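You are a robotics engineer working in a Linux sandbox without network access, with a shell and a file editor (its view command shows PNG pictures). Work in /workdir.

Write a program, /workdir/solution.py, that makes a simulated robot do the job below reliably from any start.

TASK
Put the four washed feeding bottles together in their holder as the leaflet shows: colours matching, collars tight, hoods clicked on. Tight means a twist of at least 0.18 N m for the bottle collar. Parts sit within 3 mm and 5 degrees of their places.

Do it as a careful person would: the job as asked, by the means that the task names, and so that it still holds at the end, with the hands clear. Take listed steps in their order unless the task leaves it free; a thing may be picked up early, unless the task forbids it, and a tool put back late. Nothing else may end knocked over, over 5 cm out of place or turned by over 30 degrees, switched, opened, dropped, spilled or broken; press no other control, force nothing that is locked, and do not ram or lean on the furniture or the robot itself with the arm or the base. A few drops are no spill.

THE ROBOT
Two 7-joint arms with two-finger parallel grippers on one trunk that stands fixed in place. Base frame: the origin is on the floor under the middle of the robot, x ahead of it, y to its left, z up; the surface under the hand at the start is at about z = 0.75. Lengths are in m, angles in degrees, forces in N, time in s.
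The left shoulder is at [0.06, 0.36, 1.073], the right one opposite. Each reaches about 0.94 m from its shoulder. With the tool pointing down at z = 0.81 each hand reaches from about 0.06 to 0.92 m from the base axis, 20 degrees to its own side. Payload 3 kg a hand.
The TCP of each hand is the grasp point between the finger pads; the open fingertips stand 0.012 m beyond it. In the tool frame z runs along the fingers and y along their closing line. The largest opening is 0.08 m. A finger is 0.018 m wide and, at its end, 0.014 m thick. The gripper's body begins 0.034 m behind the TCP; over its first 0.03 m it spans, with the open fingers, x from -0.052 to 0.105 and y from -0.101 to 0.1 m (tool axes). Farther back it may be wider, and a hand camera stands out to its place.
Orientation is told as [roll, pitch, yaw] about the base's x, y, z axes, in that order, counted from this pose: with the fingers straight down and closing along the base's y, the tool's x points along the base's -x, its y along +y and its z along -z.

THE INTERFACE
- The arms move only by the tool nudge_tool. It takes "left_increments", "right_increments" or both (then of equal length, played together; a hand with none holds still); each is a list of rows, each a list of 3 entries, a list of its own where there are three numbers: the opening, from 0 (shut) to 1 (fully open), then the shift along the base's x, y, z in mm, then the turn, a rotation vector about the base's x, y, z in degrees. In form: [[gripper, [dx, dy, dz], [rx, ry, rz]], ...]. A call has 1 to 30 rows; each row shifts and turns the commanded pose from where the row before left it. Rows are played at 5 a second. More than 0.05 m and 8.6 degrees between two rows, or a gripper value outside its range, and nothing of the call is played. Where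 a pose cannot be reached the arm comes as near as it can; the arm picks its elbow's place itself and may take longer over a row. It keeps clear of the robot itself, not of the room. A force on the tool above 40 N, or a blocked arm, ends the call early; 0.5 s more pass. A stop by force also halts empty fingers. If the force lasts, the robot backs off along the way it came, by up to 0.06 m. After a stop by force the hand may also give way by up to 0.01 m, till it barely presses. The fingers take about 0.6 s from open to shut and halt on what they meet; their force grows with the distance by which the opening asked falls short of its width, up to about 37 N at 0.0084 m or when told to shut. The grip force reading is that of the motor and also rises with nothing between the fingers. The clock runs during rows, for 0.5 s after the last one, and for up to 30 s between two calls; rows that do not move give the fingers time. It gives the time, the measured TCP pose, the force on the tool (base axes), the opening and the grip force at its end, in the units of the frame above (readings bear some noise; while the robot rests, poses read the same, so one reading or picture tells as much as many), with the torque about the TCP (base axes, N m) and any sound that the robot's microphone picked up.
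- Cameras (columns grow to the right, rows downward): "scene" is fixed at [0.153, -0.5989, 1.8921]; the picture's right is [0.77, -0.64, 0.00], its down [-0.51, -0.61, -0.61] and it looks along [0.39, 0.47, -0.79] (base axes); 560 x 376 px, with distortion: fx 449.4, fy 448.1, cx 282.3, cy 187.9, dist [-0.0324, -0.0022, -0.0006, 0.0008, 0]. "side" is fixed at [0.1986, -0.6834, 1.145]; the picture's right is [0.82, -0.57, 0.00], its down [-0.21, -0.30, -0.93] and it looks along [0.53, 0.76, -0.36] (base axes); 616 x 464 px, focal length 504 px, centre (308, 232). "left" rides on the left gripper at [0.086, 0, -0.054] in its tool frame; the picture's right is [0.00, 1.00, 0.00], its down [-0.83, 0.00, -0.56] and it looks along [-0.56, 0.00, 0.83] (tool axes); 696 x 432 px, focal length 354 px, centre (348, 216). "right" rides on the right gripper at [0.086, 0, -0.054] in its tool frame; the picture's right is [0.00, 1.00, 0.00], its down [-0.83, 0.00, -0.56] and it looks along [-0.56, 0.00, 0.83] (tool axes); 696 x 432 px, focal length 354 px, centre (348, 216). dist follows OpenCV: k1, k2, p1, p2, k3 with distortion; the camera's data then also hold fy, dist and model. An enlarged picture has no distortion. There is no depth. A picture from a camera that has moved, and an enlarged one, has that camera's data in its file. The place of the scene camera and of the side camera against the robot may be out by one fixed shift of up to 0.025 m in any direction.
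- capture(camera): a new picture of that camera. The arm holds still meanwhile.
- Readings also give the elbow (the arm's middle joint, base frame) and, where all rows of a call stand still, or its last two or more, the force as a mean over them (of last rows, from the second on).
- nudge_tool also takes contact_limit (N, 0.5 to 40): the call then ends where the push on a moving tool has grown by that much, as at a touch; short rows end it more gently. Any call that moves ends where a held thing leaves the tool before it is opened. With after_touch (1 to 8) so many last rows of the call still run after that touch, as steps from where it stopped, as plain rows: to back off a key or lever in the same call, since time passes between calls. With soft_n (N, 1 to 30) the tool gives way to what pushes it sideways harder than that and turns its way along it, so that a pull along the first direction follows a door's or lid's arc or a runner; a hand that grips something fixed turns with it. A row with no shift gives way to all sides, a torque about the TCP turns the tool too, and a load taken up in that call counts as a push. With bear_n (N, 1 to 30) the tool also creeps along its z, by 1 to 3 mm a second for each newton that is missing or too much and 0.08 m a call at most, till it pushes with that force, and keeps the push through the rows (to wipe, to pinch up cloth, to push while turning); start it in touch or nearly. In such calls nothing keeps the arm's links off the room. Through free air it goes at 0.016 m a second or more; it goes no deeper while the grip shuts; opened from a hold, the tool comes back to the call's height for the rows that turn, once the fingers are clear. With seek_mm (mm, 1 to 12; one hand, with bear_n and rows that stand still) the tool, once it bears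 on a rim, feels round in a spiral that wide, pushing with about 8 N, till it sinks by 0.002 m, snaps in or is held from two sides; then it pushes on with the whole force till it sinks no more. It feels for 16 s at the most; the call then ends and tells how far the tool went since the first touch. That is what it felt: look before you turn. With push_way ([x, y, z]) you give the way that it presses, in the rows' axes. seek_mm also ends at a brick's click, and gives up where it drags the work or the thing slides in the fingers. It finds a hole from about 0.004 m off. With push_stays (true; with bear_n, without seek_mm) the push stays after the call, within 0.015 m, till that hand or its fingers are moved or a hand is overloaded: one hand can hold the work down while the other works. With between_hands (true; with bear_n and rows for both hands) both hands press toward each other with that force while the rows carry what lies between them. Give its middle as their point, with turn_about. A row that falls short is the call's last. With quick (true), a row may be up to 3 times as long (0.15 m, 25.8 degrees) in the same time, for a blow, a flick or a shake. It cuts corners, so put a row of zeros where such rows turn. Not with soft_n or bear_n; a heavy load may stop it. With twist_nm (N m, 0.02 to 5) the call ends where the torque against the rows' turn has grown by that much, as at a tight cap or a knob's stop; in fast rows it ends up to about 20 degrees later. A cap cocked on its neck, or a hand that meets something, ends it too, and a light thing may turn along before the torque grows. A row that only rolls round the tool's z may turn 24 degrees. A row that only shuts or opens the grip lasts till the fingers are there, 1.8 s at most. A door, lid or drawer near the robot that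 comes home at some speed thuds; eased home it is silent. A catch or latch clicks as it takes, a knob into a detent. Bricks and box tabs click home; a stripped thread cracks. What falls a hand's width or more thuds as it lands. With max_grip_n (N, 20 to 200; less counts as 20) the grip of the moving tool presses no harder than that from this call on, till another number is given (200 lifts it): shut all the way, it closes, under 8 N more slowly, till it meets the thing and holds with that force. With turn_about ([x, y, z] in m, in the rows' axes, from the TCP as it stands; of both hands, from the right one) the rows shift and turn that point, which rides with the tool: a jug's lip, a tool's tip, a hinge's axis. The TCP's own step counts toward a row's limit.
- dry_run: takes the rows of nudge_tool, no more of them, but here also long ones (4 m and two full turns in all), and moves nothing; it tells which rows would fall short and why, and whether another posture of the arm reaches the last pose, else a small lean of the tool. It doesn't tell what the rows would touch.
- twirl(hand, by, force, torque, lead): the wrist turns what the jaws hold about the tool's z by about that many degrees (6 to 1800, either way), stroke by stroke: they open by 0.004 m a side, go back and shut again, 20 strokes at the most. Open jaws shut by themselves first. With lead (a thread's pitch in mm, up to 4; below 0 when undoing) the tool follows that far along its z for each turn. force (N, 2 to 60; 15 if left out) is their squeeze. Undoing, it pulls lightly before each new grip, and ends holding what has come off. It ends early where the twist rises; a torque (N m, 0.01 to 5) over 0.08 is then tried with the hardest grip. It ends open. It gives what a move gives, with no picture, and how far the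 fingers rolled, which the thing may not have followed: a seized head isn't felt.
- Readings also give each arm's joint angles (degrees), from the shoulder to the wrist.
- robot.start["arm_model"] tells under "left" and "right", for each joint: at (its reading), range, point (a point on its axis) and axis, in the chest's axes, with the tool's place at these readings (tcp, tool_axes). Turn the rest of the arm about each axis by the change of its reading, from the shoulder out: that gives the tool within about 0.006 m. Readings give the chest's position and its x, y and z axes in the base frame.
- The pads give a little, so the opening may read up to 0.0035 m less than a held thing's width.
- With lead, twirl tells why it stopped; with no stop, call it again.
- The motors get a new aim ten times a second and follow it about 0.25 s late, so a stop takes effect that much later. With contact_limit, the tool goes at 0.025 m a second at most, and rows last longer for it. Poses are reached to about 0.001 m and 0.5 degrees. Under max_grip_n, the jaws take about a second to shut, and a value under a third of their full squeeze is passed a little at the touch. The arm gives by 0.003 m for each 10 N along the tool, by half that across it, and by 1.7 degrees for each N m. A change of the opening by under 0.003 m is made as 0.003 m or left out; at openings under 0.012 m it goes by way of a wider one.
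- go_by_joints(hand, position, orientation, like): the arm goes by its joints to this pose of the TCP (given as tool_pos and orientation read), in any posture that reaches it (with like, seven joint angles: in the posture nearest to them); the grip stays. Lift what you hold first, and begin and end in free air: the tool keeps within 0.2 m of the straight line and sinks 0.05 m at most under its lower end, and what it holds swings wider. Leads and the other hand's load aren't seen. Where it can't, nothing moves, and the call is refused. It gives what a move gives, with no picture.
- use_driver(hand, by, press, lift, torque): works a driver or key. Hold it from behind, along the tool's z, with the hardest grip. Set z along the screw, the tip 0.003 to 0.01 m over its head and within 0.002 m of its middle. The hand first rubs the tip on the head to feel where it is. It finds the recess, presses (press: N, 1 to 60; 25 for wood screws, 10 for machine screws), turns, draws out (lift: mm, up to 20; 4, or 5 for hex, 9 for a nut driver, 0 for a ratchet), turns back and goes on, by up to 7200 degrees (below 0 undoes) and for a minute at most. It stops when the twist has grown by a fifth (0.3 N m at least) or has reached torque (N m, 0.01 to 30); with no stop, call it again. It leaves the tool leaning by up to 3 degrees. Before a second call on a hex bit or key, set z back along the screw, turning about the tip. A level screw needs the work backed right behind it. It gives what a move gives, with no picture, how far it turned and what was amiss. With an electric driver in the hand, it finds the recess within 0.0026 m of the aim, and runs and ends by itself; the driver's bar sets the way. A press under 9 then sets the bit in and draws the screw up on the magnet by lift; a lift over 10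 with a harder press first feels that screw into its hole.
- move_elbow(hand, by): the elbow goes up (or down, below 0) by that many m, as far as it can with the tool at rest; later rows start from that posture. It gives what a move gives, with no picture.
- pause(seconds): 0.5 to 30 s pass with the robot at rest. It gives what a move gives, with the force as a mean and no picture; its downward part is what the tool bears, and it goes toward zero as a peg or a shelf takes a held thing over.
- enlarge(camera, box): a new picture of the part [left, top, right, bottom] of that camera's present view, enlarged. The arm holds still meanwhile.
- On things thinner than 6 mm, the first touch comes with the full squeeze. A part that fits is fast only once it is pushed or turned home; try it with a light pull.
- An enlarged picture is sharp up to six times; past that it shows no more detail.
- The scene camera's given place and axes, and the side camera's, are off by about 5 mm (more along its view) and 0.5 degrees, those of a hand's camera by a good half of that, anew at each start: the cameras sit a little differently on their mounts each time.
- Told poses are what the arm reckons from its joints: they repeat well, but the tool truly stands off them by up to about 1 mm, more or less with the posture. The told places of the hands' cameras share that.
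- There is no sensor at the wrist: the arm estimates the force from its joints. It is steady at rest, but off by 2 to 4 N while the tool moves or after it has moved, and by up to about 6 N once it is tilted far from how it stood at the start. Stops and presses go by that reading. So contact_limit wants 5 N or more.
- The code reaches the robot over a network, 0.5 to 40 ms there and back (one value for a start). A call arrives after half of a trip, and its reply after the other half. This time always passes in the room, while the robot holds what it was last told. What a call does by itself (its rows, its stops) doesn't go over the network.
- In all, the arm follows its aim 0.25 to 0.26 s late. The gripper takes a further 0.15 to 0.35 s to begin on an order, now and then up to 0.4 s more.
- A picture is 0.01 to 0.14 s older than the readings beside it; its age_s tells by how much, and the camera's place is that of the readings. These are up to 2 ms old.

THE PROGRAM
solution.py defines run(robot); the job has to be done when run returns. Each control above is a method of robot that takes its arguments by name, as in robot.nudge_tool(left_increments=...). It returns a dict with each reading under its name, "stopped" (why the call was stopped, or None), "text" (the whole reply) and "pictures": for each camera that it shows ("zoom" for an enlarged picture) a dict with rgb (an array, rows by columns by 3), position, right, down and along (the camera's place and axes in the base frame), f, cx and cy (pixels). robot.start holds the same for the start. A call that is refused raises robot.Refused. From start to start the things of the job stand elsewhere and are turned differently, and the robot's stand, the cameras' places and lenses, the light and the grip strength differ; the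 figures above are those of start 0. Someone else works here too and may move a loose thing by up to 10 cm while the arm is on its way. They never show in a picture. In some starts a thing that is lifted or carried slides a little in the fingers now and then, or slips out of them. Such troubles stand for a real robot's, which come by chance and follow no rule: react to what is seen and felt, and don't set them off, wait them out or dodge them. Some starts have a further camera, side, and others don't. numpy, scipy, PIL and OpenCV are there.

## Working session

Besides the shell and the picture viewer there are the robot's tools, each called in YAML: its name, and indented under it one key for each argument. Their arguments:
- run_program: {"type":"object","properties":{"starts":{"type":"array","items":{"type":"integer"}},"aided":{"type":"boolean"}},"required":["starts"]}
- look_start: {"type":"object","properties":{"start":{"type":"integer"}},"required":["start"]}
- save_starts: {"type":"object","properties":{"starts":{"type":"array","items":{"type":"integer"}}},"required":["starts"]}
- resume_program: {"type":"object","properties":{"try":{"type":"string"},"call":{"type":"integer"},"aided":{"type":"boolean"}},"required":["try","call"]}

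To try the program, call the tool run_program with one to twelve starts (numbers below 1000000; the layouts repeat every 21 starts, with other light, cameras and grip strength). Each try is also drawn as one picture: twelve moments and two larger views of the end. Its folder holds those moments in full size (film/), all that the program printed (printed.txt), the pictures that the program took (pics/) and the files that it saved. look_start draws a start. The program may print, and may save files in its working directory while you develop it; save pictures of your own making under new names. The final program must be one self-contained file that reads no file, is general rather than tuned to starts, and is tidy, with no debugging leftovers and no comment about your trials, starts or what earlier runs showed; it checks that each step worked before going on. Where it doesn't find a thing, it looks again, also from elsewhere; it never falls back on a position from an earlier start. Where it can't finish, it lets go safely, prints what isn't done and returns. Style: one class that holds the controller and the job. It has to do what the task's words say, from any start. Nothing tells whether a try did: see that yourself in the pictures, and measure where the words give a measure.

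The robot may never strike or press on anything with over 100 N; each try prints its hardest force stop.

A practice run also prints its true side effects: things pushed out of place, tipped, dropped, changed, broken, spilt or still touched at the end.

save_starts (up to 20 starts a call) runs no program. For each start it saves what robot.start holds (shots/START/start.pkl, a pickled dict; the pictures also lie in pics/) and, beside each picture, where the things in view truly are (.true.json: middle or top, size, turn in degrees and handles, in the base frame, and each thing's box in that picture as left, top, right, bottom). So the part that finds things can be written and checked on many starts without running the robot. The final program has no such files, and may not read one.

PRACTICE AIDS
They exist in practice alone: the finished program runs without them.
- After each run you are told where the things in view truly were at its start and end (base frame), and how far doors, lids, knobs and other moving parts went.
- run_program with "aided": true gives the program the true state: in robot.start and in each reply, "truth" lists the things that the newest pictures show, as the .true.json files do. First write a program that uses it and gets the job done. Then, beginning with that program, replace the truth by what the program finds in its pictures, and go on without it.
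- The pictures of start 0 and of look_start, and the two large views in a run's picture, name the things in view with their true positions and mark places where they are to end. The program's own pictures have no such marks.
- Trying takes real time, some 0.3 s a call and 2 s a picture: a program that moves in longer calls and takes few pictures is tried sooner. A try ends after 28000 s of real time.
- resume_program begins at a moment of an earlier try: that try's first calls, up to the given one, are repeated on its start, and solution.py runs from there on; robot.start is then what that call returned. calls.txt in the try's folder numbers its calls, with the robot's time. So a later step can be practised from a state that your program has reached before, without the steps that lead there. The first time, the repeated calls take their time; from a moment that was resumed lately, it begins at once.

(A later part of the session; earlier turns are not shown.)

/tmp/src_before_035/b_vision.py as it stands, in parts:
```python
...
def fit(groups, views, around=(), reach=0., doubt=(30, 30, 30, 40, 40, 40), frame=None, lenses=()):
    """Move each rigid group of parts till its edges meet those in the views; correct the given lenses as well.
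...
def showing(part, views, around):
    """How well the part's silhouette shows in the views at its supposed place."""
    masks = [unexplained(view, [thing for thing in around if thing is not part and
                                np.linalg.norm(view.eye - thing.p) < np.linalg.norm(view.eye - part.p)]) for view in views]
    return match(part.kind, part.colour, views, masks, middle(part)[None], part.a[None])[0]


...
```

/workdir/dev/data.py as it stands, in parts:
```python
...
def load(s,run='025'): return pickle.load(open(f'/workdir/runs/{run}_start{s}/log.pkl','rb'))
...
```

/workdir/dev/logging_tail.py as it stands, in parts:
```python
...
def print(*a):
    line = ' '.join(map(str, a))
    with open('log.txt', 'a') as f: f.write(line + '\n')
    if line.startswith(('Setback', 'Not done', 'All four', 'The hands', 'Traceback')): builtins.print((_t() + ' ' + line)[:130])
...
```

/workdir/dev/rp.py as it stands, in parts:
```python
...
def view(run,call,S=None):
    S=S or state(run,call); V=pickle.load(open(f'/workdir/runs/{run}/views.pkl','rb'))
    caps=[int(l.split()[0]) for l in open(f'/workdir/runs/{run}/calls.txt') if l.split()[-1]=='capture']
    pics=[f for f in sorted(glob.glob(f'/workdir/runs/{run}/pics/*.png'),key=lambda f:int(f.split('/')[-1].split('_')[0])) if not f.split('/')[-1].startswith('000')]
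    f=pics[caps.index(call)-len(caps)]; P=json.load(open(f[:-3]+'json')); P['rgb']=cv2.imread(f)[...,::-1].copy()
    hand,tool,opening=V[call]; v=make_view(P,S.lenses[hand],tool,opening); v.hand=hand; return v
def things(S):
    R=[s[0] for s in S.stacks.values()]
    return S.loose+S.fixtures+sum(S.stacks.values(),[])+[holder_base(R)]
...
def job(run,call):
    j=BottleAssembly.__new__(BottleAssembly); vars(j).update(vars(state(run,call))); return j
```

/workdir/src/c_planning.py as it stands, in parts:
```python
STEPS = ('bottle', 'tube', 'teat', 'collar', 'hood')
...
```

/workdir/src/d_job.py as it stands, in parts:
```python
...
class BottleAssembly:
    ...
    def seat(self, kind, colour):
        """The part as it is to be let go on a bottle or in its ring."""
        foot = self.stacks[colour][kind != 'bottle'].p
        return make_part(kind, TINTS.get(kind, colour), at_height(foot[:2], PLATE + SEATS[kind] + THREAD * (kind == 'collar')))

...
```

View /tmp/a.png

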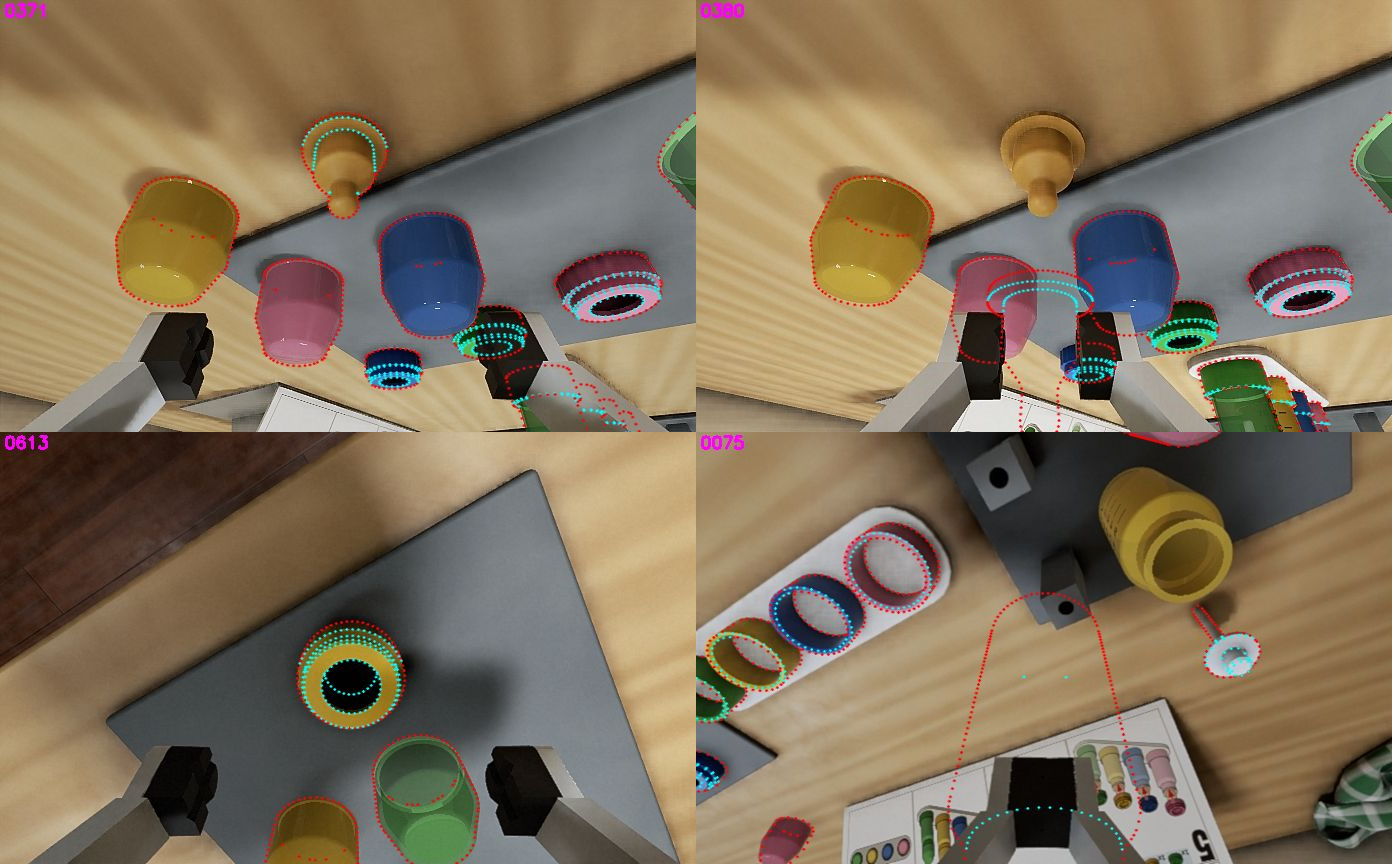

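```bash
cd /workdir; cat > /tmp/s.py <<'E'
exec(open('/workdir/dev/rp.py').read())
import re
for run in sys.argv[1:]:
    V=pickle.load(open(f'/workdir/runs/{run}/views.pkl','rb'))
    ref=[int(l[1:].split()[0]) for l in open(f'/workdir/runs/{run}/log.txt') if 'no way there' in l]
    for l in open(f'/workdir/runs/{run}/log.txt'):
        if 'SURVEY' not in l: continue
        c=int(l[1:].split()[0]); j=job(run,c)
        if not any(j.mounted.values()): continue
        try: views=[view(run,n,Record(**vars(j))) for n in sorted(V) if n<=c][-10:] if 0 else [view(run,n,Record(**vars(j))) for n in [n for n in sorted(V) if n<=c][-10:]]
        except Exception as e: print(run,c,'skip'); continue
        out=[]
        for col,st in j.stacks.items():
            if len(st)>1: out.append(f'{st[-1].kind} q{st[-1].quality:.2f} s{showing(st[-1],views,j.things()):.2f}')
            if len(st)<6:
                ph=j.seat(STEPS[len(st)-1],col); s=showing(ph,views,j.things()); fit([[ph]],views,j.things(),0,(.1,.1,.1,.1,.1,.1)); out.append(f'[NO {ph.kind} q{ph.quality:.2f} s{s:.2f}]')
        print(run,c,' '.join(out),flush=True)
E
(./py /tmp/s.py 034_start273 034_start275 035_start298 > /tmp/o1.txt 2>&1 &); ./py /tmp/s.py 034_start278 035_start300 035_start302; sleep 15; cat /tmp/o1.txt
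```

```text
034_start278 349 bottle q0.36 s0.80 [NO tube q0.20 s0.00] bottle q0.38 s0.65 [NO tube q0.20 s0.00] tube q0.43 s0.31 [NO teat q0.10 s0.01] tube q0.47 s0.51 [NO teat q0.12 s0.00]
034_start278 394 bottle q0.33 s0.76 [NO tube q0.20 s0.00] bottle q0.36 s0.65 [NO tube q0.22 s0.00] tube q0.46 s0.42 [NO teat q0.13 s0.04] tube q0.48 s0.48 [NO teat q0.15 s0.01]
034_start278 914 collar q0.33 s0.56 [NO hood q0.24 s0.29] collar q0.35 s0.58 [NO hood q0.22 s0.47] collar q0.31 s0.54 [NO hood q0.23 s0.42] collar q0.24 s0.60 [NO hood q0.16 s0.40]
034_start278 1145 collar q0.40 s0.59 [NO hood q0.18 s0.32] hood q0.46 s0.69 hood q0.43 s0.69 hood q0.41 s0.74
035_start300 659 collar q0.25 s0.60 [NO hood q0.16 s0.31] collar q0.40 s0.56 [NO hood q0.15 s0.40] teat q0.47 s0.71 [NO collar q0.12 s0.14] collar q0.42 s0.65 [NO hood q0.21 s0.31]
035_start302 160 bottle q0.46 s0.90 [NO tube q0.19 s0.01] [NO bottle q0.09 s0.17] bottle q0.43 s0.72 [NO tube q0.20 s0.01] [NO bottle q0.10 s0.21]
034_start273 330 bottle q0.50 s0.80 [NO tube q0.20 s0.00] tube q0.30 s0.48 [NO teat q0.14 s0.00] tube q0.44 s0.38 [NO teat q0.10 s0.01] bottle q0.46 s0.81 [NO tube q0.18 s0.00]
034_start275 321 tube q0.42 s0.47 [NO teat q0.14 s0.00] tube q0.49 s0.51 [NO teat q0.16 s0.05] tube q0.47 s0.35 [NO teat q0.12 s0.01] tube q0.35 s0.54 [NO teat q0.08 s0.01]
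034_start275 432 tube q0.43 s0.50 [NO teat q0.12 s0.00] tube q0.53 s0.45 [NO teat q0.19 s0.00] teat q0.41 s0.70 [NO collar q0.13 s0.12] teat q0.49 s0.79 [NO collar q0.11 s0.11]
034_start275 529 teat q0.00 s0.88 [NO collar q0.11 s0.12] teat q0.52 s0.83 [NO collar q0.11 s0.09] teat q0.38 s0.62 [NO collar q0.14 s0.11] teat q0.45 s0.78 [NO collar q0.11 s0.09]
034_start275 912 collar q0.42 s0.62 [NO hood q0.23 s0.34] collar q0.52 s0.55 [NO hood q0.22 s0.44] collar q0.33 s0.61 [NO hood q0.24 s0.37] collar q0.42 s0.68 [NO hood q0.19 s0.32]
035_start298 418 tube q0.41 s0.44 [NO teat q0.13 s0.00] teat q0.46 s0.76 [NO collar q0.11 s0.07] teat q0.52 s0.69 [NO collar q0.13 s0.09] tube q0.33 s0.50 [NO teat q0.14 s0.00]
```

```bash
cd /workdir && wc -l src/*.py && sed -n 1,420p src/d_job.py
```

```text
  122 src/a_geometry.py
  615 src/b_vision.py
    6 src/build.py
  272 src/c_planning.py
  828 src/d_job.py
   10 src/head.py
 1853 total
# Camera places of the survey, counted from the holder's middle: ahead, to the hand's side, tool yaw and pitch.
TOUR = [(-.14, .16, 0, 22), (-.14, .38, 0, 22), (.03, .28, 90, 22), (.19, .38, 180, 30), (.17, .14, 180, 30)]
STILL = [0, 0, 0], [0, 0, 0]
TIGHT = .18                                 # the least twist of a collar, in N m
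TRIES = 10                                  # so many goes without progress, and the job is given up


class BottleAssembly:
    """Puts the feeding bottles together. A step that fails raises RuntimeError; the table is then surveyed anew."""

    def __init__(self, robot):
        self.robot, self.state = robot, robot.start
        self.arms = {hand: make_arm(robot.start, hand) for hand in SIDE}
        self.lenses = {hand: Record(gain=np.ones(3), shift=np.zeros(3), twist=np.zeros(3)) for hand in SIDE}
        self.asked = {hand: robot.start[hand + '_gripper_width'] for hand in SIDE}
        self.held = dict.fromkeys(SIDE)     # a part with its place in the tool frame
        self.level = set()                  # hands in the posture for holding a bottle from the side
        self.mounted = {colour: [] for colour in COLOURS}
        self.screwed, self.tight, self.clicked = set(), set(), set()
        self.slid = np.zeros((2, 3))        # how far the hands have slid and turned the holder
        self.stacks, self.loose, self.fixtures, self.blocks, self.floor = {}, [], [], [], None
        self.holes, self.failed, self.heard, self.tours = [], [], '', 0

    # ---- moving

    def call(self, control, **arguments):
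        self.state = getattr(self.robot, control)(**arguments)
        self.heard += str(self.state.get('heard') or '')
        return self.state['stopped']

    def pose(self, hand):
        R = Rotation.from_euler('xyz', self.state[hand + '_orientation'], degrees=True).as_matrix() @ DOWNWARD
        return np.array(self.state[hand + '_tool_pos']), R

    def rows(self, hand, steps):
        opening = float(np.clip(self.asked[hand] / .08, 0, 1))
        return {hand + '_increments': [[opening, [*map(float, shift)], [*map(float, twist)]] for shift, twist in steps]}

    def play(self, hand, steps, **options):
        """Play steps of a shift (mm) and a turn (degrees); gives the reason if they were stopped."""
        for first in range(0, len(steps), 30):
            stopped = self.call('nudge_tool', **self.rows(hand, steps[first:first + 30]), **options)
            if stopped:
                return stopped

    def steps(self, hand, poses, length, angle=8):
        """Steps of at most this length and angle that lead the hand from pose to pose, with a halt at each."""
        steps = []
        for start, end in zip([self.pose(hand), *poses], poses):
            p, R = glide(self.arms[hand], start, end, 100)
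            count = 99 * max(np.linalg.norm(p[1:] - p[:-1], axis=1).max() / length, angle_between(R[1:], R[:-1]).max() / angle)
            p, R = glide(self.arms[hand], start, end, int(count) + 2)
            steps += [*zip(np.diff(p, axis=0) / MM, np.degrees(rotvec(R[1:] @ R[:-1].swapaxes(1, 2)))), STILL]
        return steps

    def reaches(self, hand, poses):
        return 'every row is in reach' in self.robot.dry_run(**self.rows(hand, self.steps(hand, poses, .2, 30)))['text']

    def move(self, hand, *poses, length=.04, **options):
        """Go straight from pose to pose; tells whether the last was reached without touching anything."""
        for _ in range(3):
            stopped = self.play(hand, self.steps(hand, poses, length), **options)
            if not (stopped and 'left the tool' in stopped and self.held[hand]):
                break
            self.check_held(hand, self.look(hand))
            poses = poses[-1:] if len(poses) == 1 else self.route(hand, *poses[-1])
        if stopped and not options:
            raise RuntimeError(f'the {hand} hand was {stopped}')
        return not stopped

    def settle(self, hand, p, R):
        """Take out what is left between a pose and the hand, unless the arm can't get there."""
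        self.move(hand, (p, R))
        now = self.pose(hand)
        if np.linalg.norm(now[0] - p) > 3 * MM or angle_between(now[1], R) > 2:
            self.failed.append((hand, p, R))
            raise RuntimeError(f'the {hand} hand does not reach {p.round(3)}')

    def route(self, hand, p, R):
        """Poses that lead up, across and down to a pose, as low as things allow."""
        start, hold = self.pose(hand), self.held[hand]
        balls = np.vstack([hand_balls(hold.grip.width if hold else self.asked[hand], hold), wrist_balls()])
        for height in [*np.arange(min(start[0][2], p[2]), 1.14, .02), 1.05]:
            corners = [(at_height(place[:2], max(place[2], height)), axes) for place, axes in (start, (p, R))]
            centres = placed(balls, *glide(self.arms[hand], *corners, 40))
            if clearance(centres, balls[:, 3], self.things()).min() > .02 and centres[..., 2].min() > MAT + .03:
                break
        return corners + [(p, R)]

    def travel(self, hand, p, R):
        self.move(hand, *self.route(hand, p, R))
        self.settle(hand, p, R)

    def rise(self, hand, by):
        p, R = self.pose(hand)
        self.move(hand, (p + by * UP, R), length=.02)

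    def grip(self, hand, opening):
        """Ask for an opening and wait for it; gives the width that the fingers have then."""
        self.asked[hand] = opening
        for _ in range(4):
            if not self.play(hand, [STILL] * 3) and self.state[hand + '_gripper_width'] > opening - 1.5 * MM:
                break
        return self.state[hand + '_gripper_width']

    def change_posture(self, hand, p, R, seed=None):
        """Go by the joints to a pose; tells whether the arm found a way there."""
        joints = np.degrees(inverse(self.arms[hand], p[None], R[None], seed)[0][0])
        orientation = Rotation.from_matrix(R @ DOWNWARD).as_euler('xyz', degrees=True)
        with suppress(self.robot.Refused):
            if self.call('go_by_joints', hand=hand, position=p.tolist(), orientation=orientation.tolist(), like=joints.tolist()):
                raise RuntimeError(f'the {hand} arm was {self.state["stopped"]}')
            return True

    def line_up(self, hand, p, R):
        """Go high over a pose, in a posture from which the arm comes down to it; tells whether that worked."""
        arm, tops = self.arms[hand], at_height(np.tile(p[:2], (4, 1)), np.linspace(1.08, p[2] + .12, 4)[:, None])
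        route = self.route(hand, at_height(p[:2], p[2] + .2), R)
        if self.reaches(hand, route):
            self.move(hand, *route)
            posture = np.radians(self.state[hand + '_joint angles']) + np.eye(7)[0] * arm.side * bearing(arm, p)
            now, best = (strain(arm, p[None], R[None], self.things(), seed)[0] for seed in (posture, None))
            if now <= best + 1 and self.reaches(hand, [(p, R)]):
                return True
        else:
            self.rise(hand, max(1.08 - self.pose(hand)[0][2], 0))
        top = tops[inverse(arm, tops, np.tile(R, (4, 1, 1)))[1].argmax()]
        if not self.change_posture(hand, top, R):
            self.park(hand)
            if not self.change_posture(hand, top, R):
                return False
        return self.reaches(hand, [(p, R)])

    def twisted(self, hand, angle=35):
        """Whether the upper arm has rolled so far that the elbow may swing out."""
        return abs(self.state[hand + '_joint angles'][2]) > angle

    def park(self, hand):
        """Take the hand out of the way, with the arm in its plain posture."""
        p, R, now = PARK * [1, SIDE[hand], 1], tool_axes(0), self.pose(hand)
        high = at_height(now[0][:2], max(now[0][2], 1.07))
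        self.asked[hand] = .08 if not self.held[hand] else self.asked[hand]
        if hand in self.level or self.twisted(hand):
            self.move(hand, (high, now[1]), (high - .06 * now[1][:, 2] * [1, 1, 0] * (hand in self.level), now[1]))
            self.change_posture(hand, p, R)
            self.level.discard(hand)
        if np.linalg.norm(self.pose(hand)[0] - p) > .01:
            self.move(hand, (high, now[1]), (p, R))
        if self.twisted(hand, 8):
            self.change_posture(hand, p, R)

    def give_turn(self, hand):
        """Leave the table to this hand."""
        self.park(OTHER[hand])
        if hand in self.level or self.twisted(hand):
            self.park(hand)

    # ---- seeing

    def look(self, hand):
        self.play(hand, [STILL])
        picture = self.robot.capture(camera=hand)['pictures'][hand]
        return make_view(picture, self.lenses[hand], self.pose(hand), self.state[hand + '_gripper_width'])

    def view_from(self, hand, eye, yaw, pitch):
        """Take a picture with the camera at this place, or as near to it as the arm reaches."""
        arm, R = self.arms[hand], tool_axes(yaw, pitch)
        places = eye - R @ CAMERA - np.outer(np.arange(0, .3, .02), heading(bearing(arm, eye)))
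        reached = inverse(arm, places, np.tile(R, (len(places), 1, 1)))[1]
        self.move(hand, (places[reached.argmax()], R))
        return self.look(hand)

    def rings(self):
        return [stack[0] for stack in self.stacks.values()]

    def centre(self):
        return np.mean([ring.p for ring in self.rings()], 0)

    def things(self):
        return self.loose + self.fixtures + sum(self.stacks.values(), []) + ([holder_base(self.rings())] if self.stacks else [])

    def locate_holder(self, views):
        """Find the rings, or the bottles that stand in them; tells whether that worked."""
        masks, area = [view.clear for view in views], (self.centre(), .25) if self.stacks else ((.65, .03), (.3, .4))
        row = row_of_rings([search('bottle' if self.mounted[colour] else 'ring', colour, views, masks, *area) for colour in COLOURS])
        if row is not None:
            self.stacks = {colour: stack_up(make_part('ring', colour, foot), self.mounted[colour])
                           for colour, foot in zip(COLOURS, row)}
        return row is not None

    def find_holder(self):
        views = []
        self.park('right')
        self.park('left')
        for x, y in (.5, .05), (.6, -.05), (.6, .2), (.42, 0):
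            views.append(self.view_from('left', np.array([x, y, 1.2]), 0, 12))
            self.calibrate(views)
            if self.locate_holder(views):
                return
        raise RuntimeError('the holder is not to be seen')

    def calibrate(self, views):
        """Set the colour balance and the rough place of the camera that took these views."""
        views[0].lens.gain, views[0].lens.shift = balance(views), pad_shift(views)
        for view in views:
            develop(view)

    def tour(self):
        """Pictures of the table from both hands, each time from somewhat different places."""
        views, random = [], np.random.default_rng(self.tours)
        for hand in sorted(SIDE, key=lambda hand: -self.pose(hand)[0][0]):
            self.give_turn(hand)
            self.rise(hand, max(1.05 - self.pose(hand)[0][2], 0))
            for ahead, aside, yaw, pitch in TOUR:
                eye = at_height(self.centre()[:2] + [ahead, aside * SIDE[hand]], 1.12)
                eye += random.uniform([-.05, -.06, 0], [.02, .07, .08]) * (self.tours > 0)
                views.append(self.view_from(hand, eye, -SIDE[hand] * yaw, pitch))
            if not self.tours:
                self.calibrate(views[-len(TOUR):])
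        self.tours += 1
        return views

    def wanted(self):
        """Kind and colour of each part that is neither mounted nor known to lie on the table."""
        wanted = [(kind, TINTS.get(kind, colour)) for kind in ('bottle', 'collar', 'hood', 'teat', 'tube')
                  for colour in COLOURS if kind not in self.mounted[colour]]
        for part in self.loose:
            wanted.remove((part.kind, part.colour))
        return wanted

    def locate_parts(self, views, kinds, thorough):
        """Search the table and the tops of the bottles for wanted parts. Of rival sightings the clearest counts."""
        known, wanted, found = self.things(), self.wanted(), []
        masks = [unexplained(view, known) for view in views]
        for kind, colour in sorted({pair for pair in wanted if pair[0] in kinds}):
            tilts = TILTS[kind] if thorough or kind == 'tube' else [0]
            found += search(kind, colour, views, masks, self.centre() + [.02, 0, 0], (.32, .57), tilts,
                            wanted.count((kind, colour)) + 1, known)
            perches = [self.seat(kind, place).p for place in self.places_for(kind, colour) if self.tours > 1]
            perches += [at_height(block.p[:2], BLOCK_TOP - .06) for block in self.blocks if kind == 'tube']
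            found += search_perched(kind, colour, views, [view.clear for view in views], perches)
        found = [part for part in found if part.score > .45]
        for part in found:
            fit([[part]], views, known, 4 * MM, (9, 9, 9, 20, 20, 20))
        for part in sorted(found, key=lambda part: -part.quality * part.score * (1 if part.a[2] > .9 else .7)):
            if (part.kind, part.colour) in self.wanted() and not any(overlap(part, other) for other in self.loose):
                if part.quality < .5:
                    refine(part, views, self.things(), 4 * MM, (9, 9, 9, 20, 20, 20))
                if part.quality > (.27 if thorough or part.score > .8 else .38):
                    self.loose.append(part)

    def locate_fixtures(self, views):
        """The leaflet, the drying blocks, and bounds for the hands on both sides of the table."""
        centre = self.centre()
        walls = [make_box(centre + [0, side * .72, .5], np.eye(3), (1, .1, .5)) for side in (1, -1)]
        self.fixtures = [find_leaflet(views, centre), *walls]
        self.holes += find_holes(views, [unexplained(view, self.things()) for view in views], centre, (.3, .5))
        standing = [part.p[:2] for part in self.loose if part.kind == 'tube' and part.a[2] > .95]
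        self.blocks = row_of_blocks(self.holes + standing)
        self.fixtures += self.blocks

    def survey(self):
        """Look over the whole table and work out where everything is."""
        def holder_shows():
            parts = sum(self.stacks.values(), [])
            fit([parts], views, self.things(), 8 * MM, (9, 9, .02, .02, .02, 4), lenses=lenses)
            return max(part.quality for part in parts) > .3

        if not self.stacks:
            self.find_holder()
        views, lenses = self.tour(), list(self.lenses.values())
        if not (holder_shows() or self.locate_holder(views) and holder_shows()):
            self.stacks = {}
            raise RuntimeError('the holder is not where it was')
        self.loose = [part for part in self.loose if showing(part, views, self.things()) > .5]
        fit([[part] for part in self.loose], views, self.things(), 0, (3, 3, 1, 2, 2, 2), lenses=lenses)
        self.loose = [part for part in self.loose if part.quality > .35]
        for kinds, thorough in (['bottle'], False), (STEPS, False), (STEPS, True):
            self.locate_fixtures(views)
            self.locate_parts(views, kinds, thorough)
            fit([[part] for part in self.loose + self.rings()], views, self.things(), 0, (3, 3, 1, 2, 2, 2), lenses=lenses)
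        self.locate_fixtures(views)
        self.floor = map_floor(views, [unexplained(view, self.things()) for view in views], self.centre())
        self.square_rings()
        for part in self.loose:
            for colour in self.places_for(part.kind, part.colour):
                if self.sits_right(part, colour) and (part.kind != 'hood' or colour in self.clicked):
                    self.count_in(part, colour)

    def square_rings(self):
        """Set the rings upright on the plate again, in one evenly spaced row."""
        centre, way = self.centre(), unit((self.rings()[-1].p - self.rings()[0].p) * [1, 1, 0])
        for k, ring in enumerate(self.rings()):
            ring.p, ring.a = at_height((centre + (k - 1.5) * RING_PITCH * way)[:2], PLATE), UP

    def follow_holder(self, views, reach, around=()):
        """Fit the holder as a whole, with what stands in it; tells whether it shows there."""
        parts, trials = sum(self.stacks.values(), []), []
        for coarse, doubt in (0, 1), (reach, 9):
            trial = [make_part(part.kind, part.colour, part.p, part.a) for part in parts]
            fit([trial], views, [*self.loose, *self.fixtures, *around], coarse, (doubt, doubt, .02, .02, .02, doubt / 2))
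            trials.append(trial)
        stayed, moved = (sum(part.quality for part in trial) for trial in trials)
        for part, fitted in zip(parts, trials[int(moved > 1.1 * stayed + .2)]):
            vars(part).update(vars(fitted))
        return max(part.quality for part in parts) > .17

    def follow_stack(self, colour, view, around=()):
        """Fit the holder, then one bottle in its ring with all that is mounted on it."""
        if not self.follow_holder([view], 3 * MM, around):
            raise RuntimeError('the holder is not where it was')
        ring, *parts = self.stacks[colour]
        if parts:
            fit([parts], [view], self.things() + list(around), 0, (2, 2, .02, .02, .02, .02))
        return (parts or [ring])[0].p

    def check_held(self, hand, view):
        """Measure how the part sits in the hand; gives it in the base frame."""
        (p, R), hold = view.tool, self.held[hand]
        part = fit_held(hold, view)
        unfelt = self.state[hand + '_grasp_force'] < 2 and part.quality < .45
        if unfelt or not fits(hold.grip, view.opening):
            self.held[hand] = None
            raise RuntimeError(f'the {hold.kind} is not in the {hand} hand')
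        if part.quality > .25:
            hold.p, hold.a = (part.p - p) @ R, part.a @ R
        return make_part(hold.kind, hold.colour, p + R @ hold.p, R @ hold.a)

    # ---- planning

    def options(self, hand, holds, goal, things, R=DOWNWARD):
        """Tool poses among these things at which the holds meet the goal, and their costs."""
        own = [goal] + [part for stack in self.stacks.values() for part in stack
                        if np.linalg.norm((stack[0].p - goal.p)[:2]) < .02]
        p, R, cost = approaches(self.arms[hand], holds, goal, without(things, own), own, self.floor, R)
        for failed_hand, place, axes in self.failed:
            near = np.linalg.norm((p - place)[..., :2], axis=2) < .02
            cost += 4 * (failed_hand == hand) * near * (np.sum(R * axes, (2, 3)) > 1 + 2 * np.cos(np.radians(40)))
        return p, R, cost

    def hold_costs(self, goal, things=None):
        """For each hand and each way to hold the part: what it costs to be at the goal."""
        return np.array([self.options(hand, HOLDS[goal.kind], goal, things or self.things())[2].min(1) for hand in SIDE])

    def seat(self, kind, colour):
        """The part as it is to be let go on a bottle or in its ring."""
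        foot = self.stacks[colour][kind != 'bottle'].p
        return make_part(kind, TINTS.get(kind, colour), at_height(foot[:2], PLATE + SEATS[kind] + THREAD * (kind == 'collar')))

    def places_for(self, kind, colour):
        """The colours of the places that are ready for such a part."""
        return [place for place in COLOURS if len(self.mounted[place]) == STEPS.index(kind) and TINTS.get(kind, place) == colour]

    def sits_right(self, part, colour):
        return np.linalg.norm(part.p - self.seat(part.kind, colour).p) < 4 * MM and tilt_of(part.a) < 6

    def count_in(self, part, colour):
        """Note that a loose part has become mounted."""
        self.loose = without(self.loose, [part])
        self.stacks[colour].append(self.seat(part.kind, colour))
        self.mounted[colour].append(part.kind)

    def resting_place(self, part, first, last=0., avoid=()):
        """A place on the table that the part can be moved to and on from: the cost of both moves, the part as it
        rests there, and the hold costs of the first move. first and last are those where it is and has to go."""
        things = without(self.things(), [part]) + list(avoid)
        shape, best = SHAPES[part.kind], (np.inf, None, None)
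        for spot in free_spots(self.floor, things, np.array([.5, self.centre()[1], TABLE]), np.hypot(shape.radius, shape.height / 2)):
            toward = bearing(self.arms['left' if spot[1] > self.centre()[1] - .05 else 'right'], spot) + np.pi
            rests = [(LYING[part.kind], toward + angle) for angle in (0, .9, -.9)]
            for tilt, angle in rests if part.kind == 'tube' else [(0, 0)] + rests * int(part.a[2] < .5):
                rest = resting(part, spot, tilt, angle)
                there = self.hold_costs(rest)
                total = np.min(first + there) + np.min(there + last) + 2 * (tilt > 0)
                if total < best[0]:
                    best = total, rest, first + there
            if best[0] < np.min(first) + 10:
                break
        return best

    # ---- handling

    def hover(self, hand, hold, goal, lift, look):
        """Bring the hand over the best pose for the goal, look, and follow until it is there; gives that pose.
        look takes a view and gives the goal as it is then known."""
        for attempt in range(4):
            now = self.pose(hand)
            p, R, cost = (column[0] for column in self.options(hand, [hold], goal, self.things(), now[1] if attempt else DOWNWARD))
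            turned, shifted = angle_between(R, now[1]), np.linalg.norm(p + lift * UP - now[0], axis=1)
            if attempt and turned[0] < 4 and shifted[0] < 3 * MM:
                return p[0], R[0]
            cost += turned / 200 + .7 * attempt * (np.arange(len(R)) > 0)
            for best in np.argsort(cost)[:np.sum(cost < np.inf)]:
                if attempt and turned[best] < 6 and shifted[best] < .012:
                    return p[best], R[best]
                plain = tilt_of(-R[best][:, 2]) < 20 or attempt and turned[best] < 10
                if (plain and self.reaches(hand, self.route(hand, p[best] + lift * UP, R[best]) + [(p[best], R[best])])
                        or self.line_up(hand, p[best], R[best])):
                    break
                self.failed.append((hand, p[best], R[best]))
            else:
                self.failed.append((hand, *now))
                raise RuntimeError(f'the {hand} hand has no room at the {goal.colour} {goal.kind}')
            self.travel(hand, p[best] + lift * UP, R[best])
            goal = look(self.look(hand))
        raise RuntimeError(f'the {goal.colour} {goal.kind} does not keep its place')

    def descend(self, hand, p, R, length=3 * MM):
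        """Go down gently to a pose; gives how far above it the hand touched something.
        The force reading may jump by itself, so a touch counts once it comes again at the same height."""
        above = np.inf
        for _ in range(3):
            reached = self.move(hand, (p, R), length=length, contact_limit=7)
            before, above = above, self.pose(hand)[0][2] - p[2]
            if reached or not 2.5 * MM < above < before - 2 * MM:
                break
        return above

    def close_on(self, part, costs):
        """Look closely at a part, come down on it and grip it by the cheapest hand and hold; gives those."""
```

```bash
cd /workdir && sed -n 420,828p src/d_job.py
```

```text
        """Look closely at a part, come down on it and grip it by the cheapest hand and hold; gives those."""
        def look(view):
            refine(part, [view], self.things(), 5 * MM, (6, 6, .7, 5, 5, 5))
            if part.quality < (.17 if part.kind == 'tube' else .3):
                self.failed.append((hand, *view.tool))
                raise RuntimeError(f'the {part.colour} {part.kind} is not where it was')
            return part

        row, column = np.unravel_index(costs.argmin(), costs.shape)
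        hand, hold = list(SIDE)[row], HOLDS[part.kind][column]
        self.give_turn(hand)
        self.asked[hand] = .08
        p, R = self.hover(hand, hold, part, HOVER, look)
        self.asked[hand] = hold.grip.clear
        self.move(hand, (p + HOVER * UP, R))
        if self.descend(hand, p + .03 * UP, R, .01) < 4 * MM:
            self.settle(hand, p + .03 * UP, R)
            if self.descend(hand, p, R) < 2.5 * MM and fits(hold.grip, self.grip(hand, hold.grip.ask)):
                return hand, hold
        self.failed.append((hand, p, R))
        self.let_go(hand, hold.grip.clear)
        raise RuntimeError(f'the {hand} hand missed the {part.colour} {part.kind}')

    def let_go(self, hand, opening):
        self.held[hand] = None
        self.grip(hand, opening)
        self.rise(hand, HOVER)
        self.grip(hand, .08)

    def take(self, part, costs):
        """Pick a part up; gives the hand that holds it."""
        hand, hold = self.close_on(part, costs)
        p, R = self.pose(hand)
        a, centre = unit(part.a @ R * [1, 0, 1]), (middle(part) - p) @ R * [1, 0, 1]
        self.held[hand] = Record(kind=part.kind, colour=part.colour, grip=hold.grip, origin=(p, R), a=a,
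                                 p=centre - a * SHAPES[part.kind].height / 2)
        self.loose = without(self.loose, [part])
        self.rise(hand, HOVER)
        self.check_held(hand, self.look(hand))
        return hand

    def set_down(self, hand, rest):
        """Put the held part on the table."""
        def look(view):
            self.check_held(hand, view)
            return rest

        grip = self.held[hand].grip
        p, R = self.hover(hand, self.held[hand], rest, .03, look)
        self.settle(hand, p + .02 * UP, R)
        self.descend(hand, p, R)
        self.loose.append(rest)
        self.let_go(hand, grip.clear)

    def insert(self, hand, colour):
        """Put the held part in its place on a bottle or in its ring."""
        def look(view):
            self.follow_stack(colour, view, [self.check_held(hand, view)])
            return self.seat(kind, colour)

        kind, grip = self.held[hand].kind, self.held[hand].grip
        top = max(part.p[2] + SHAPES[part.kind].height for part in self.stacks[colour])
        lift = top - self.seat(kind, colour).p[2] + .015
        for _ in range(3):
            p, R = self.hover(hand, self.held[hand], self.seat(kind, colour), lift, look)
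            for _ in range(2):
                self.settle(hand, p + (lift - .008) * UP, R)
            if self.lower_in(hand, p, R):
                break
            self.rise(hand, p[2] + lift - self.pose(hand)[0][2])
        else:
            self.failed.append((hand, p, R))
            raise RuntimeError(f'the {kind} does not go onto the {colour} place')
        self.leave(hand, grip, kind, colour)

    def leave(self, hand, grip, kind, colour):
        """Let go of a part in its place, a hood once it is pressed home, and check that it sits there."""
        if kind == 'hood' and self.press_home(hand):
            self.clicked.add(colour)
        part = self.seat(kind, colour)
        self.loose.append(part)
        self.let_go(hand, grip.clear)
        self.check_seated(hand, part, colour)
        if kind == 'hood' and colour not in self.clicked:
            raise RuntimeError(f'the {colour} hood did not click')
        self.count_in(part, colour)

    def lower_in(self, hand, p, R):
        """Lower the held part into its place; tells whether it may be let go."""
        hold = self.held[hand]
        if hold.kind == 'teat':             # a squeezed teat is too narrow for the tube's knob, so the grip is eased
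            if self.descend(hand, p + .011 * UP, R) > 3 * MM:
                return False
            self.held[hand] = None
            self.grip(hand, hold.grip.width + MM)
            self.descend(hand, p, R)
            return True
        above = self.descend(hand, p, R)
        if hold.kind == 'tube':             # its stem is in the bottle by then, and its cone guides it home
            return above < .015
        for feeling in {}, {'seek_mm': 3}:
            if 3 * MM < self.pose(hand)[0][2] - p[2] < .025:
                self.play(hand, [STILL] * 6, bear_n=7, push_way=[0, 0, -1], **feeling)
        return self.pose(hand)[0][2] - p[2] < 4 * MM

    def check_seated(self, hand, part, colour):
        view = self.look(hand)
        self.follow_stack(colour, view)
        refine(part, [view], self.things(), 3 * MM, (2, 2, 2, 4, 4, 4))
        if part.quality < .2 or not self.sits_right(part, colour):
            raise RuntimeError(f'the {part.kind} does not sit right on the {colour} place')

    def press_home(self, hand):
        """Push the held hood down till it clicks; tells whether it did."""
        self.grip(hand, 0)
        for force in 22, 26, 30:
            if 'snap' not in self.heard:
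                self.play(hand, [STILL] * 10, bear_n=force, push_way=[0, 0, -1])
        self.play(hand, [STILL] * 8, bear_n=1, push_way=[0, 0, -1])
        return 'snap' in self.heard

    def mount(self, kind):
        """Bring the easiest part of this kind to its place, or else one to where it can be taken better."""
        weak = [np.inf if hold.makeshift else 0 for hold in HOLDS[kind]]
        for part in self.loose:             # a hood that is on but not home would lift its bottle, so it is only pressed
            if part.kind == kind == 'hood' and np.linalg.norm(part.p - self.seat(kind, part.colour).p) < .012:
                hand, hold = self.close_on(part, self.hold_costs(part) + weak)
                self.loose = without(self.loose, [part])
                return self.leave(hand, hold.grip, kind, part.colour)
        seats = [(colour, self.hold_costs(self.seat(kind, colour)) + weak) for colour in COLOURS if kind not in self.mounted[colour]]
        parts = [(part, self.hold_costs(part)) for part in self.loose if part.kind == kind]
        plans = [[(np.min(first + last), np.min(first), part, colour, first, last)
                  for (part, first), (colour, last) in zip(parts, order)] for order in permutations(seats)
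                 if all(part.colour == TINTS.get(kind, colour) for (part, _), (colour, _) in zip(parts, order))]
        if not parts:
            raise RuntimeError(f'a {kind} is not to be seen')
        plan = min(plans, key=lambda plan: sum(min(job[0], 30) for job in plan))
        cost, _, part, colour, first, last = min(plan, key=lambda job: job[:2])
        if first.min() == np.inf:
            return self.make_way(part)
        detour = self.resting_place(part, first, last) if cost > 10 else (np.inf,)
        if cost < detour[0]:
            self.insert(self.take(part, first + last), colour)
        else:
            self.shift(part, *detour)

    def make_way(self, part):
        """Move another part away that keeps the hands from this one."""
        nearest = sorted(self.loose, key=lambda other: np.linalg.norm(other.p - part.p))
        other = next(other for k, other in enumerate(nearest)
                     if self.hold_costs(part, without(self.things(), nearest[k + 1:])).min() == np.inf)
        if other is part:
            self.roll_free(part)
        else:
            self.put_aside(other, make_box(part.p, np.eye(3), (.35, .2, .1)))

    def roll_free(self, part):
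        """Roll a part that the hands can't get at to where they can."""
        things = without(self.things(), [part])
        plans = [(rate(self.arms[hand], p, R, 0, things, [], self.floor).max(), hand, p, R, rolled)
                 for p, R, rolled in rolls(part, things) for hand in SIDE]
        plans = [(cost + self.hold_costs(plan[-1], things).min(), *plan) for cost, *plan in plans if cost < np.inf]
        cost, hand, p, R, _ = min(plans, key=lambda plan: plan[0], default=[np.inf] * 5)
        if cost == np.inf:
            raise RuntimeError(f'the {part.colour} {part.kind} is out of reach')
        self.give_turn(hand)
        self.asked[hand] = 0
        self.travel(hand, p[0] + HOVER * UP, R[0])
        if self.descend(hand, p[0], R[0]) < 3 * MM:
            self.move(hand, *zip(p[1:], R[1:]), length=2 * MM, contact_limit=7)
        self.let_go(hand, 0)
        self.survey()

    def clear_holder(self):
        """Move the parts away from the holder that could no longer be taken once the bottles stand in it."""
        for part in [part for part in self.loose if part.kind != 'bottle' and gap_to(work_room(self.rings()), part.p) < .05]:
            stacks = sum([stack_up(ring, STEPS[:STEPS.index(part.kind) + 1]) for ring in self.rings()], [])
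            if self.hold_costs(part, self.fixtures + stacks).min() > self.hold_costs(part).min() + 8:
                self.put_aside(part)

    def put_aside(self, part, *avoid):
        """Move a part out of the hands' way."""
        self.shift(part, *self.resting_place(part, self.hold_costs(part), avoid=[work_room(self.rings()), *avoid]))

    def shift(self, part, cost, rest, costs):
        """Move a part to a resting place on the table."""
        if cost == np.inf:
            raise RuntimeError(f'there is no way to move the {part.colour} {part.kind}')
        self.set_down(self.take(part, costs), rest)

    # ---- the collars

    def make_room(self):
        """Slide the empty holder a little if both hands could not otherwise work on each bottle."""
        move = holder_shift(self.arms, self.rings(), self.loose, self.fixtures, self.floor, self.slid)
        if move is None or not np.any(move):
            return
        ring, centre, (shift, twist) = self.rings()[1], self.centre(), move
        hand, hold = self.close_on(ring, self.hold_costs(ring))
        p, R = self.pose(hand)
        for _ in range(3):
            if self.move(hand, (centre + shift + turn(twist) @ (p - centre), turn(twist) @ R), length=3 * MM, contact_limit=12):
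                break
        twist = rotvec(self.pose(hand)[1] @ R.T) * UP
        shift_parts(self.rings(), (self.pose(hand)[0] - p) * [1, 1, 0], twist, p)
        self.square_rings()
        self.slid += self.centre() - centre, twist
        self.let_go(hand, hold.grip.clear)
        if not self.follow_holder([self.look(hand)], 4 * MM):
            raise RuntimeError('the holder did not follow the hand')

    def over_collar(self, hand, colour, R):
        """Look at a bottle from above and put the open fingers round its collar; gives the place of the TCP."""
        self.asked[hand] = .08
        self.travel(hand, at_height(self.stacks[colour][1].p[:2], PLATE + COLLAR_GRIP + HOVER), R)
        p = at_height(self.follow_stack(colour, self.look(hand))[:2], PLATE + COLLAR_GRIP)
        self.asked[hand] = GRIPS['collar'][0].clear
        for _ in range(2):
            self.settle(hand, p + .035 * UP, R)
        if self.descend(hand, p, R) > 3 * MM:
            self.rise(hand, HOVER)
            raise RuntimeError(f'something is in the way at the {colour} collar')
        return p

    def run_down(self, colour):
        """Screw a collar down its thread, till it goes no lower and the bottle turns with it."""
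        foot, grip = self.stacks[colour][1].p, GRIPS['collar'][0]
        hand = min(SIDE, key=lambda hand: np.linalg.norm(foot - self.arms[hand].point[1]))
        R = tool_axes(np.degrees(bearing(self.arms[hand], foot) + SIDE[hand] * self.arms[hand].limits[6].mean()) + 127)
        self.give_turn(hand)
        p = self.over_collar(hand, colour, R) + MM * UP
        for stroke in range(6):
            self.move(hand, (p, R))
            self.grip(hand, 0)
            self.play(hand, [STILL] * 4, bear_n=6)
            high = self.pose(hand)[0][2]
            self.play(hand, [([0, 0, 0], [0, 0, -8.4])] * 30, bear_n=6)
            sunk, p = high - self.pose(hand)[0][2], at_height(self.pose(hand)[0][:2], p[2])
            self.play(hand, [([0, 0, 2], [0, 0, 0])])
            self.grip(hand, grip.clear)
            self.move(hand, (p, self.pose(hand)[1]))
            if stroke > 1 and sunk < 1.2 * MM:
                break
        self.let_go(hand, grip.clear)
        collar = self.stacks[colour][-1]
        collar.p = at_height(collar.p[:2], PLATE + SEATS['collar'])
        self.screwed.add(colour)

    def clear_front(self):
        """Move the parts away that stand where a hand has to go to hold a bottle from the side."""
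        for part in [part for part in self.loose if gap_to(work_room(self.rings()), part.p) < .05]:
            if any(stance(self.arms, self.stacks, colour, self.fixtures + [part], self.floor)[0] >
                   stance(self.arms, self.stacks, colour, self.fixtures, self.floor)[0] + 1
                   for colour in COLOURS if colour not in self.tight):
                self.put_aside(part)

    def twist(self, hand):
        """Turn the gripped collar against the other hand till both feel it tight; tells whether they did."""
        def torques():
            return np.array([self.state[hand + '_torque'][2], -self.state[OTHER[hand] + '_torque'][2]])

        self.play(hand, [STILL] * 5)
        before, firm = torques(), 0
        for _ in range(12):
            if self.play(hand, [([0, 0, 0], [0, 0, -1])] * 2 + [STILL] * 3):
                return False
            felt = torques() - before
            firm += felt.mean() > 2 * TIGHT and felt.min() > 1.4 * TIGHT
            if firm == 4:
                return True
        return False

    def hold_still(self, hand, colour, angle):
        """Grip a bottle from the side, with the hand along this heading."""
        p, R = (column[0] for column in side_poses(self.stacks[colour], np.array([angle])))
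        behind = p - .06 * R[:, 2] * [1, 1, 0]
        if hand not in self.level:
            self.park(OTHER[hand])
            self.park(hand)
            self.level.add(hand)
            if not self.change_posture(hand, at_height(behind[:2], 1.07), R, SIDE_POSTURE):
                raise RuntimeError(f'the {hand} arm finds no way to the {colour} bottle')
        self.move(hand, *self.route(hand, behind + .13 * UP, R))
        self.follow_stack(colour, self.look(hand))
        p = side_poses(self.stacks[colour], np.array([angle]))[0][0]
        self.asked[hand] = .066
        self.settle(hand, p + .125 * UP, R)
        if self.descend(hand, p, R, 5 * MM) > 4 * MM or not fits(GRIPS['bottle'][0], self.grip(hand, 0)):
            raise RuntimeError(f'the {hand} hand missed the {colour} bottle')

    def tighten(self):
        """Tighten the easiest collar that is left, with one hand holding its bottle still."""
        stances = {colour: stance(self.arms, self.stacks, colour, self.loose + self.fixtures, self.floor)
                   for colour in COLOURS if colour not in self.tight}
        colour = min(stances, key=lambda colour: stances[colour][0] - 2 * (stances[colour][1] in self.level))
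        _, steady, angle = stances[colour]
        if steady is None:
            raise RuntimeError(f'there is no room to hold the {colour} bottle')
        self.hold_still(steady, colour, angle)
        hand, R = OTHER[steady], tool_axes(angle + 192)
        self.move(hand, (at_height(self.stacks[colour][1].p[:2], 1.06), R))
        p = self.over_collar(hand, colour, R)
        for _ in range(4):
            self.move(hand, (p, R))
            self.grip(hand, 0)
            if self.twist(hand):
                self.tight.add(colour)
            self.grip(hand, GRIPS['collar'][0].clear)
            if colour in self.tight:
                break
        self.free_hands()
        self.park(hand)
        if colour not in self.tight:
            self.screwed.discard(colour)
            raise RuntimeError(f'the {colour} collar did not get tight')

    def free_hands(self):
        """Open both hands and lift them clear, the one on the collar first."""
        for hand in sorted(SIDE, key=lambda hand: hand in self.level):
            height = self.pose(hand)[0][2]
            if not self.held[hand] and height < .94:
                self.grip(hand, min(self.state[hand + '_gripper_width'] + .012, .08) if self.asked[hand] < .05 else self.asked[hand])
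                self.rise(hand, (.95 if hand in self.level else 1.06) - height)

    # ---- the job

    def left_to_do(self):
        """The steps that are not done, in the leaflet's order."""
        steps = []
        for kind in STEPS:
            steps += [(kind, colour) for colour in COLOURS if kind not in self.mounted[colour]]
            if kind == 'collar':
                steps += [('tightening', colour) for colour in COLOURS if colour not in self.tight]
        return steps

    def next_step(self):
        step, self.heard = self.left_to_do()[0][0], ''
        unscrewed = [colour for colour in COLOURS if 'collar' in self.mounted[colour] and colour not in self.screwed]
        if step != 'tightening' or unscrewed:
            for hand in list(self.level):
                self.park(OTHER[hand])
                self.park(hand)
        if unscrewed:
            self.run_down(unscrewed[0])
        elif step == 'tightening':
            if not self.level:
                self.clear_front()
            self.tighten()
        else:
            self.mount(step)

    def put_down(self, hand):
        """Get rid of the held part, on a free place of the table or else where it was taken from."""
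        (p, R), hold = self.pose(hand), self.held[hand]
        first, holds = np.full((2, len(HOLDS[hold.kind])), np.inf), HOLDS[hold.kind]
        first[list(SIDE).index(hand), np.argmax([(other.grip is hold.grip) * (2 + other.a @ hold.a) for other in holds])] = 0
        rest = self.resting_place(make_part(hold.kind, hold.colour, p + R @ hold.p, R @ hold.a), first)[1]
        with suppress(RuntimeError):
            if rest:
                self.set_down(hand, rest)
        if self.held[hand]:
            self.line_up(hand, *hold.origin)
            self.settle(hand, hold.origin[0] + .03 * UP, hold.origin[1])
            self.descend(hand, *hold.origin)
            self.let_go(hand, hold.grip.clear)

    def let_go_safely(self):
        """Put down whatever is held, and take the hands out of the way."""
        self.free_hands()
        for hand in SIDE:
            if self.held[hand]:
                self.put_down(hand)
        for hand in sorted(SIDE, key=lambda hand: hand in self.level):
            self.park(hand)

    def get_bearings(self):
        """Find out how things stand, at the start and after a setback."""
        self.let_go_safely()
        self.survey()
        if self.wanted() and self.tours == 1:
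            self.survey()
        if not any(self.mounted.values()):
            self.make_room()
            self.clear_holder()

    def run(self):
        tries, known = [], False
        while self.left_to_do() and tries.count(self.left_to_do()) < TRIES:
            tries.append(self.left_to_do())
            for arm in self.arms.values():
                arm.bend = BENDS[tries.count(tries[-1]) > 4]
            try:
                if not known:
                    self.get_bearings()
                known = True
                self.next_step()
            except (RuntimeError, self.robot.Refused) as trouble:
                print('Setback:', trouble)
                known = False
        try:
            self.let_go_safely()
        except (RuntimeError, self.robot.Refused) as trouble:
            print('The hands could not be cleared:', trouble)
        left = ', '.join(f'{step} ({colour})' for step, colour in self.left_to_do())
        print(f'Not done: {left}' if left else 'All four bottles are put together.')


def run(robot):
    BottleAssembly(robot).run()
```

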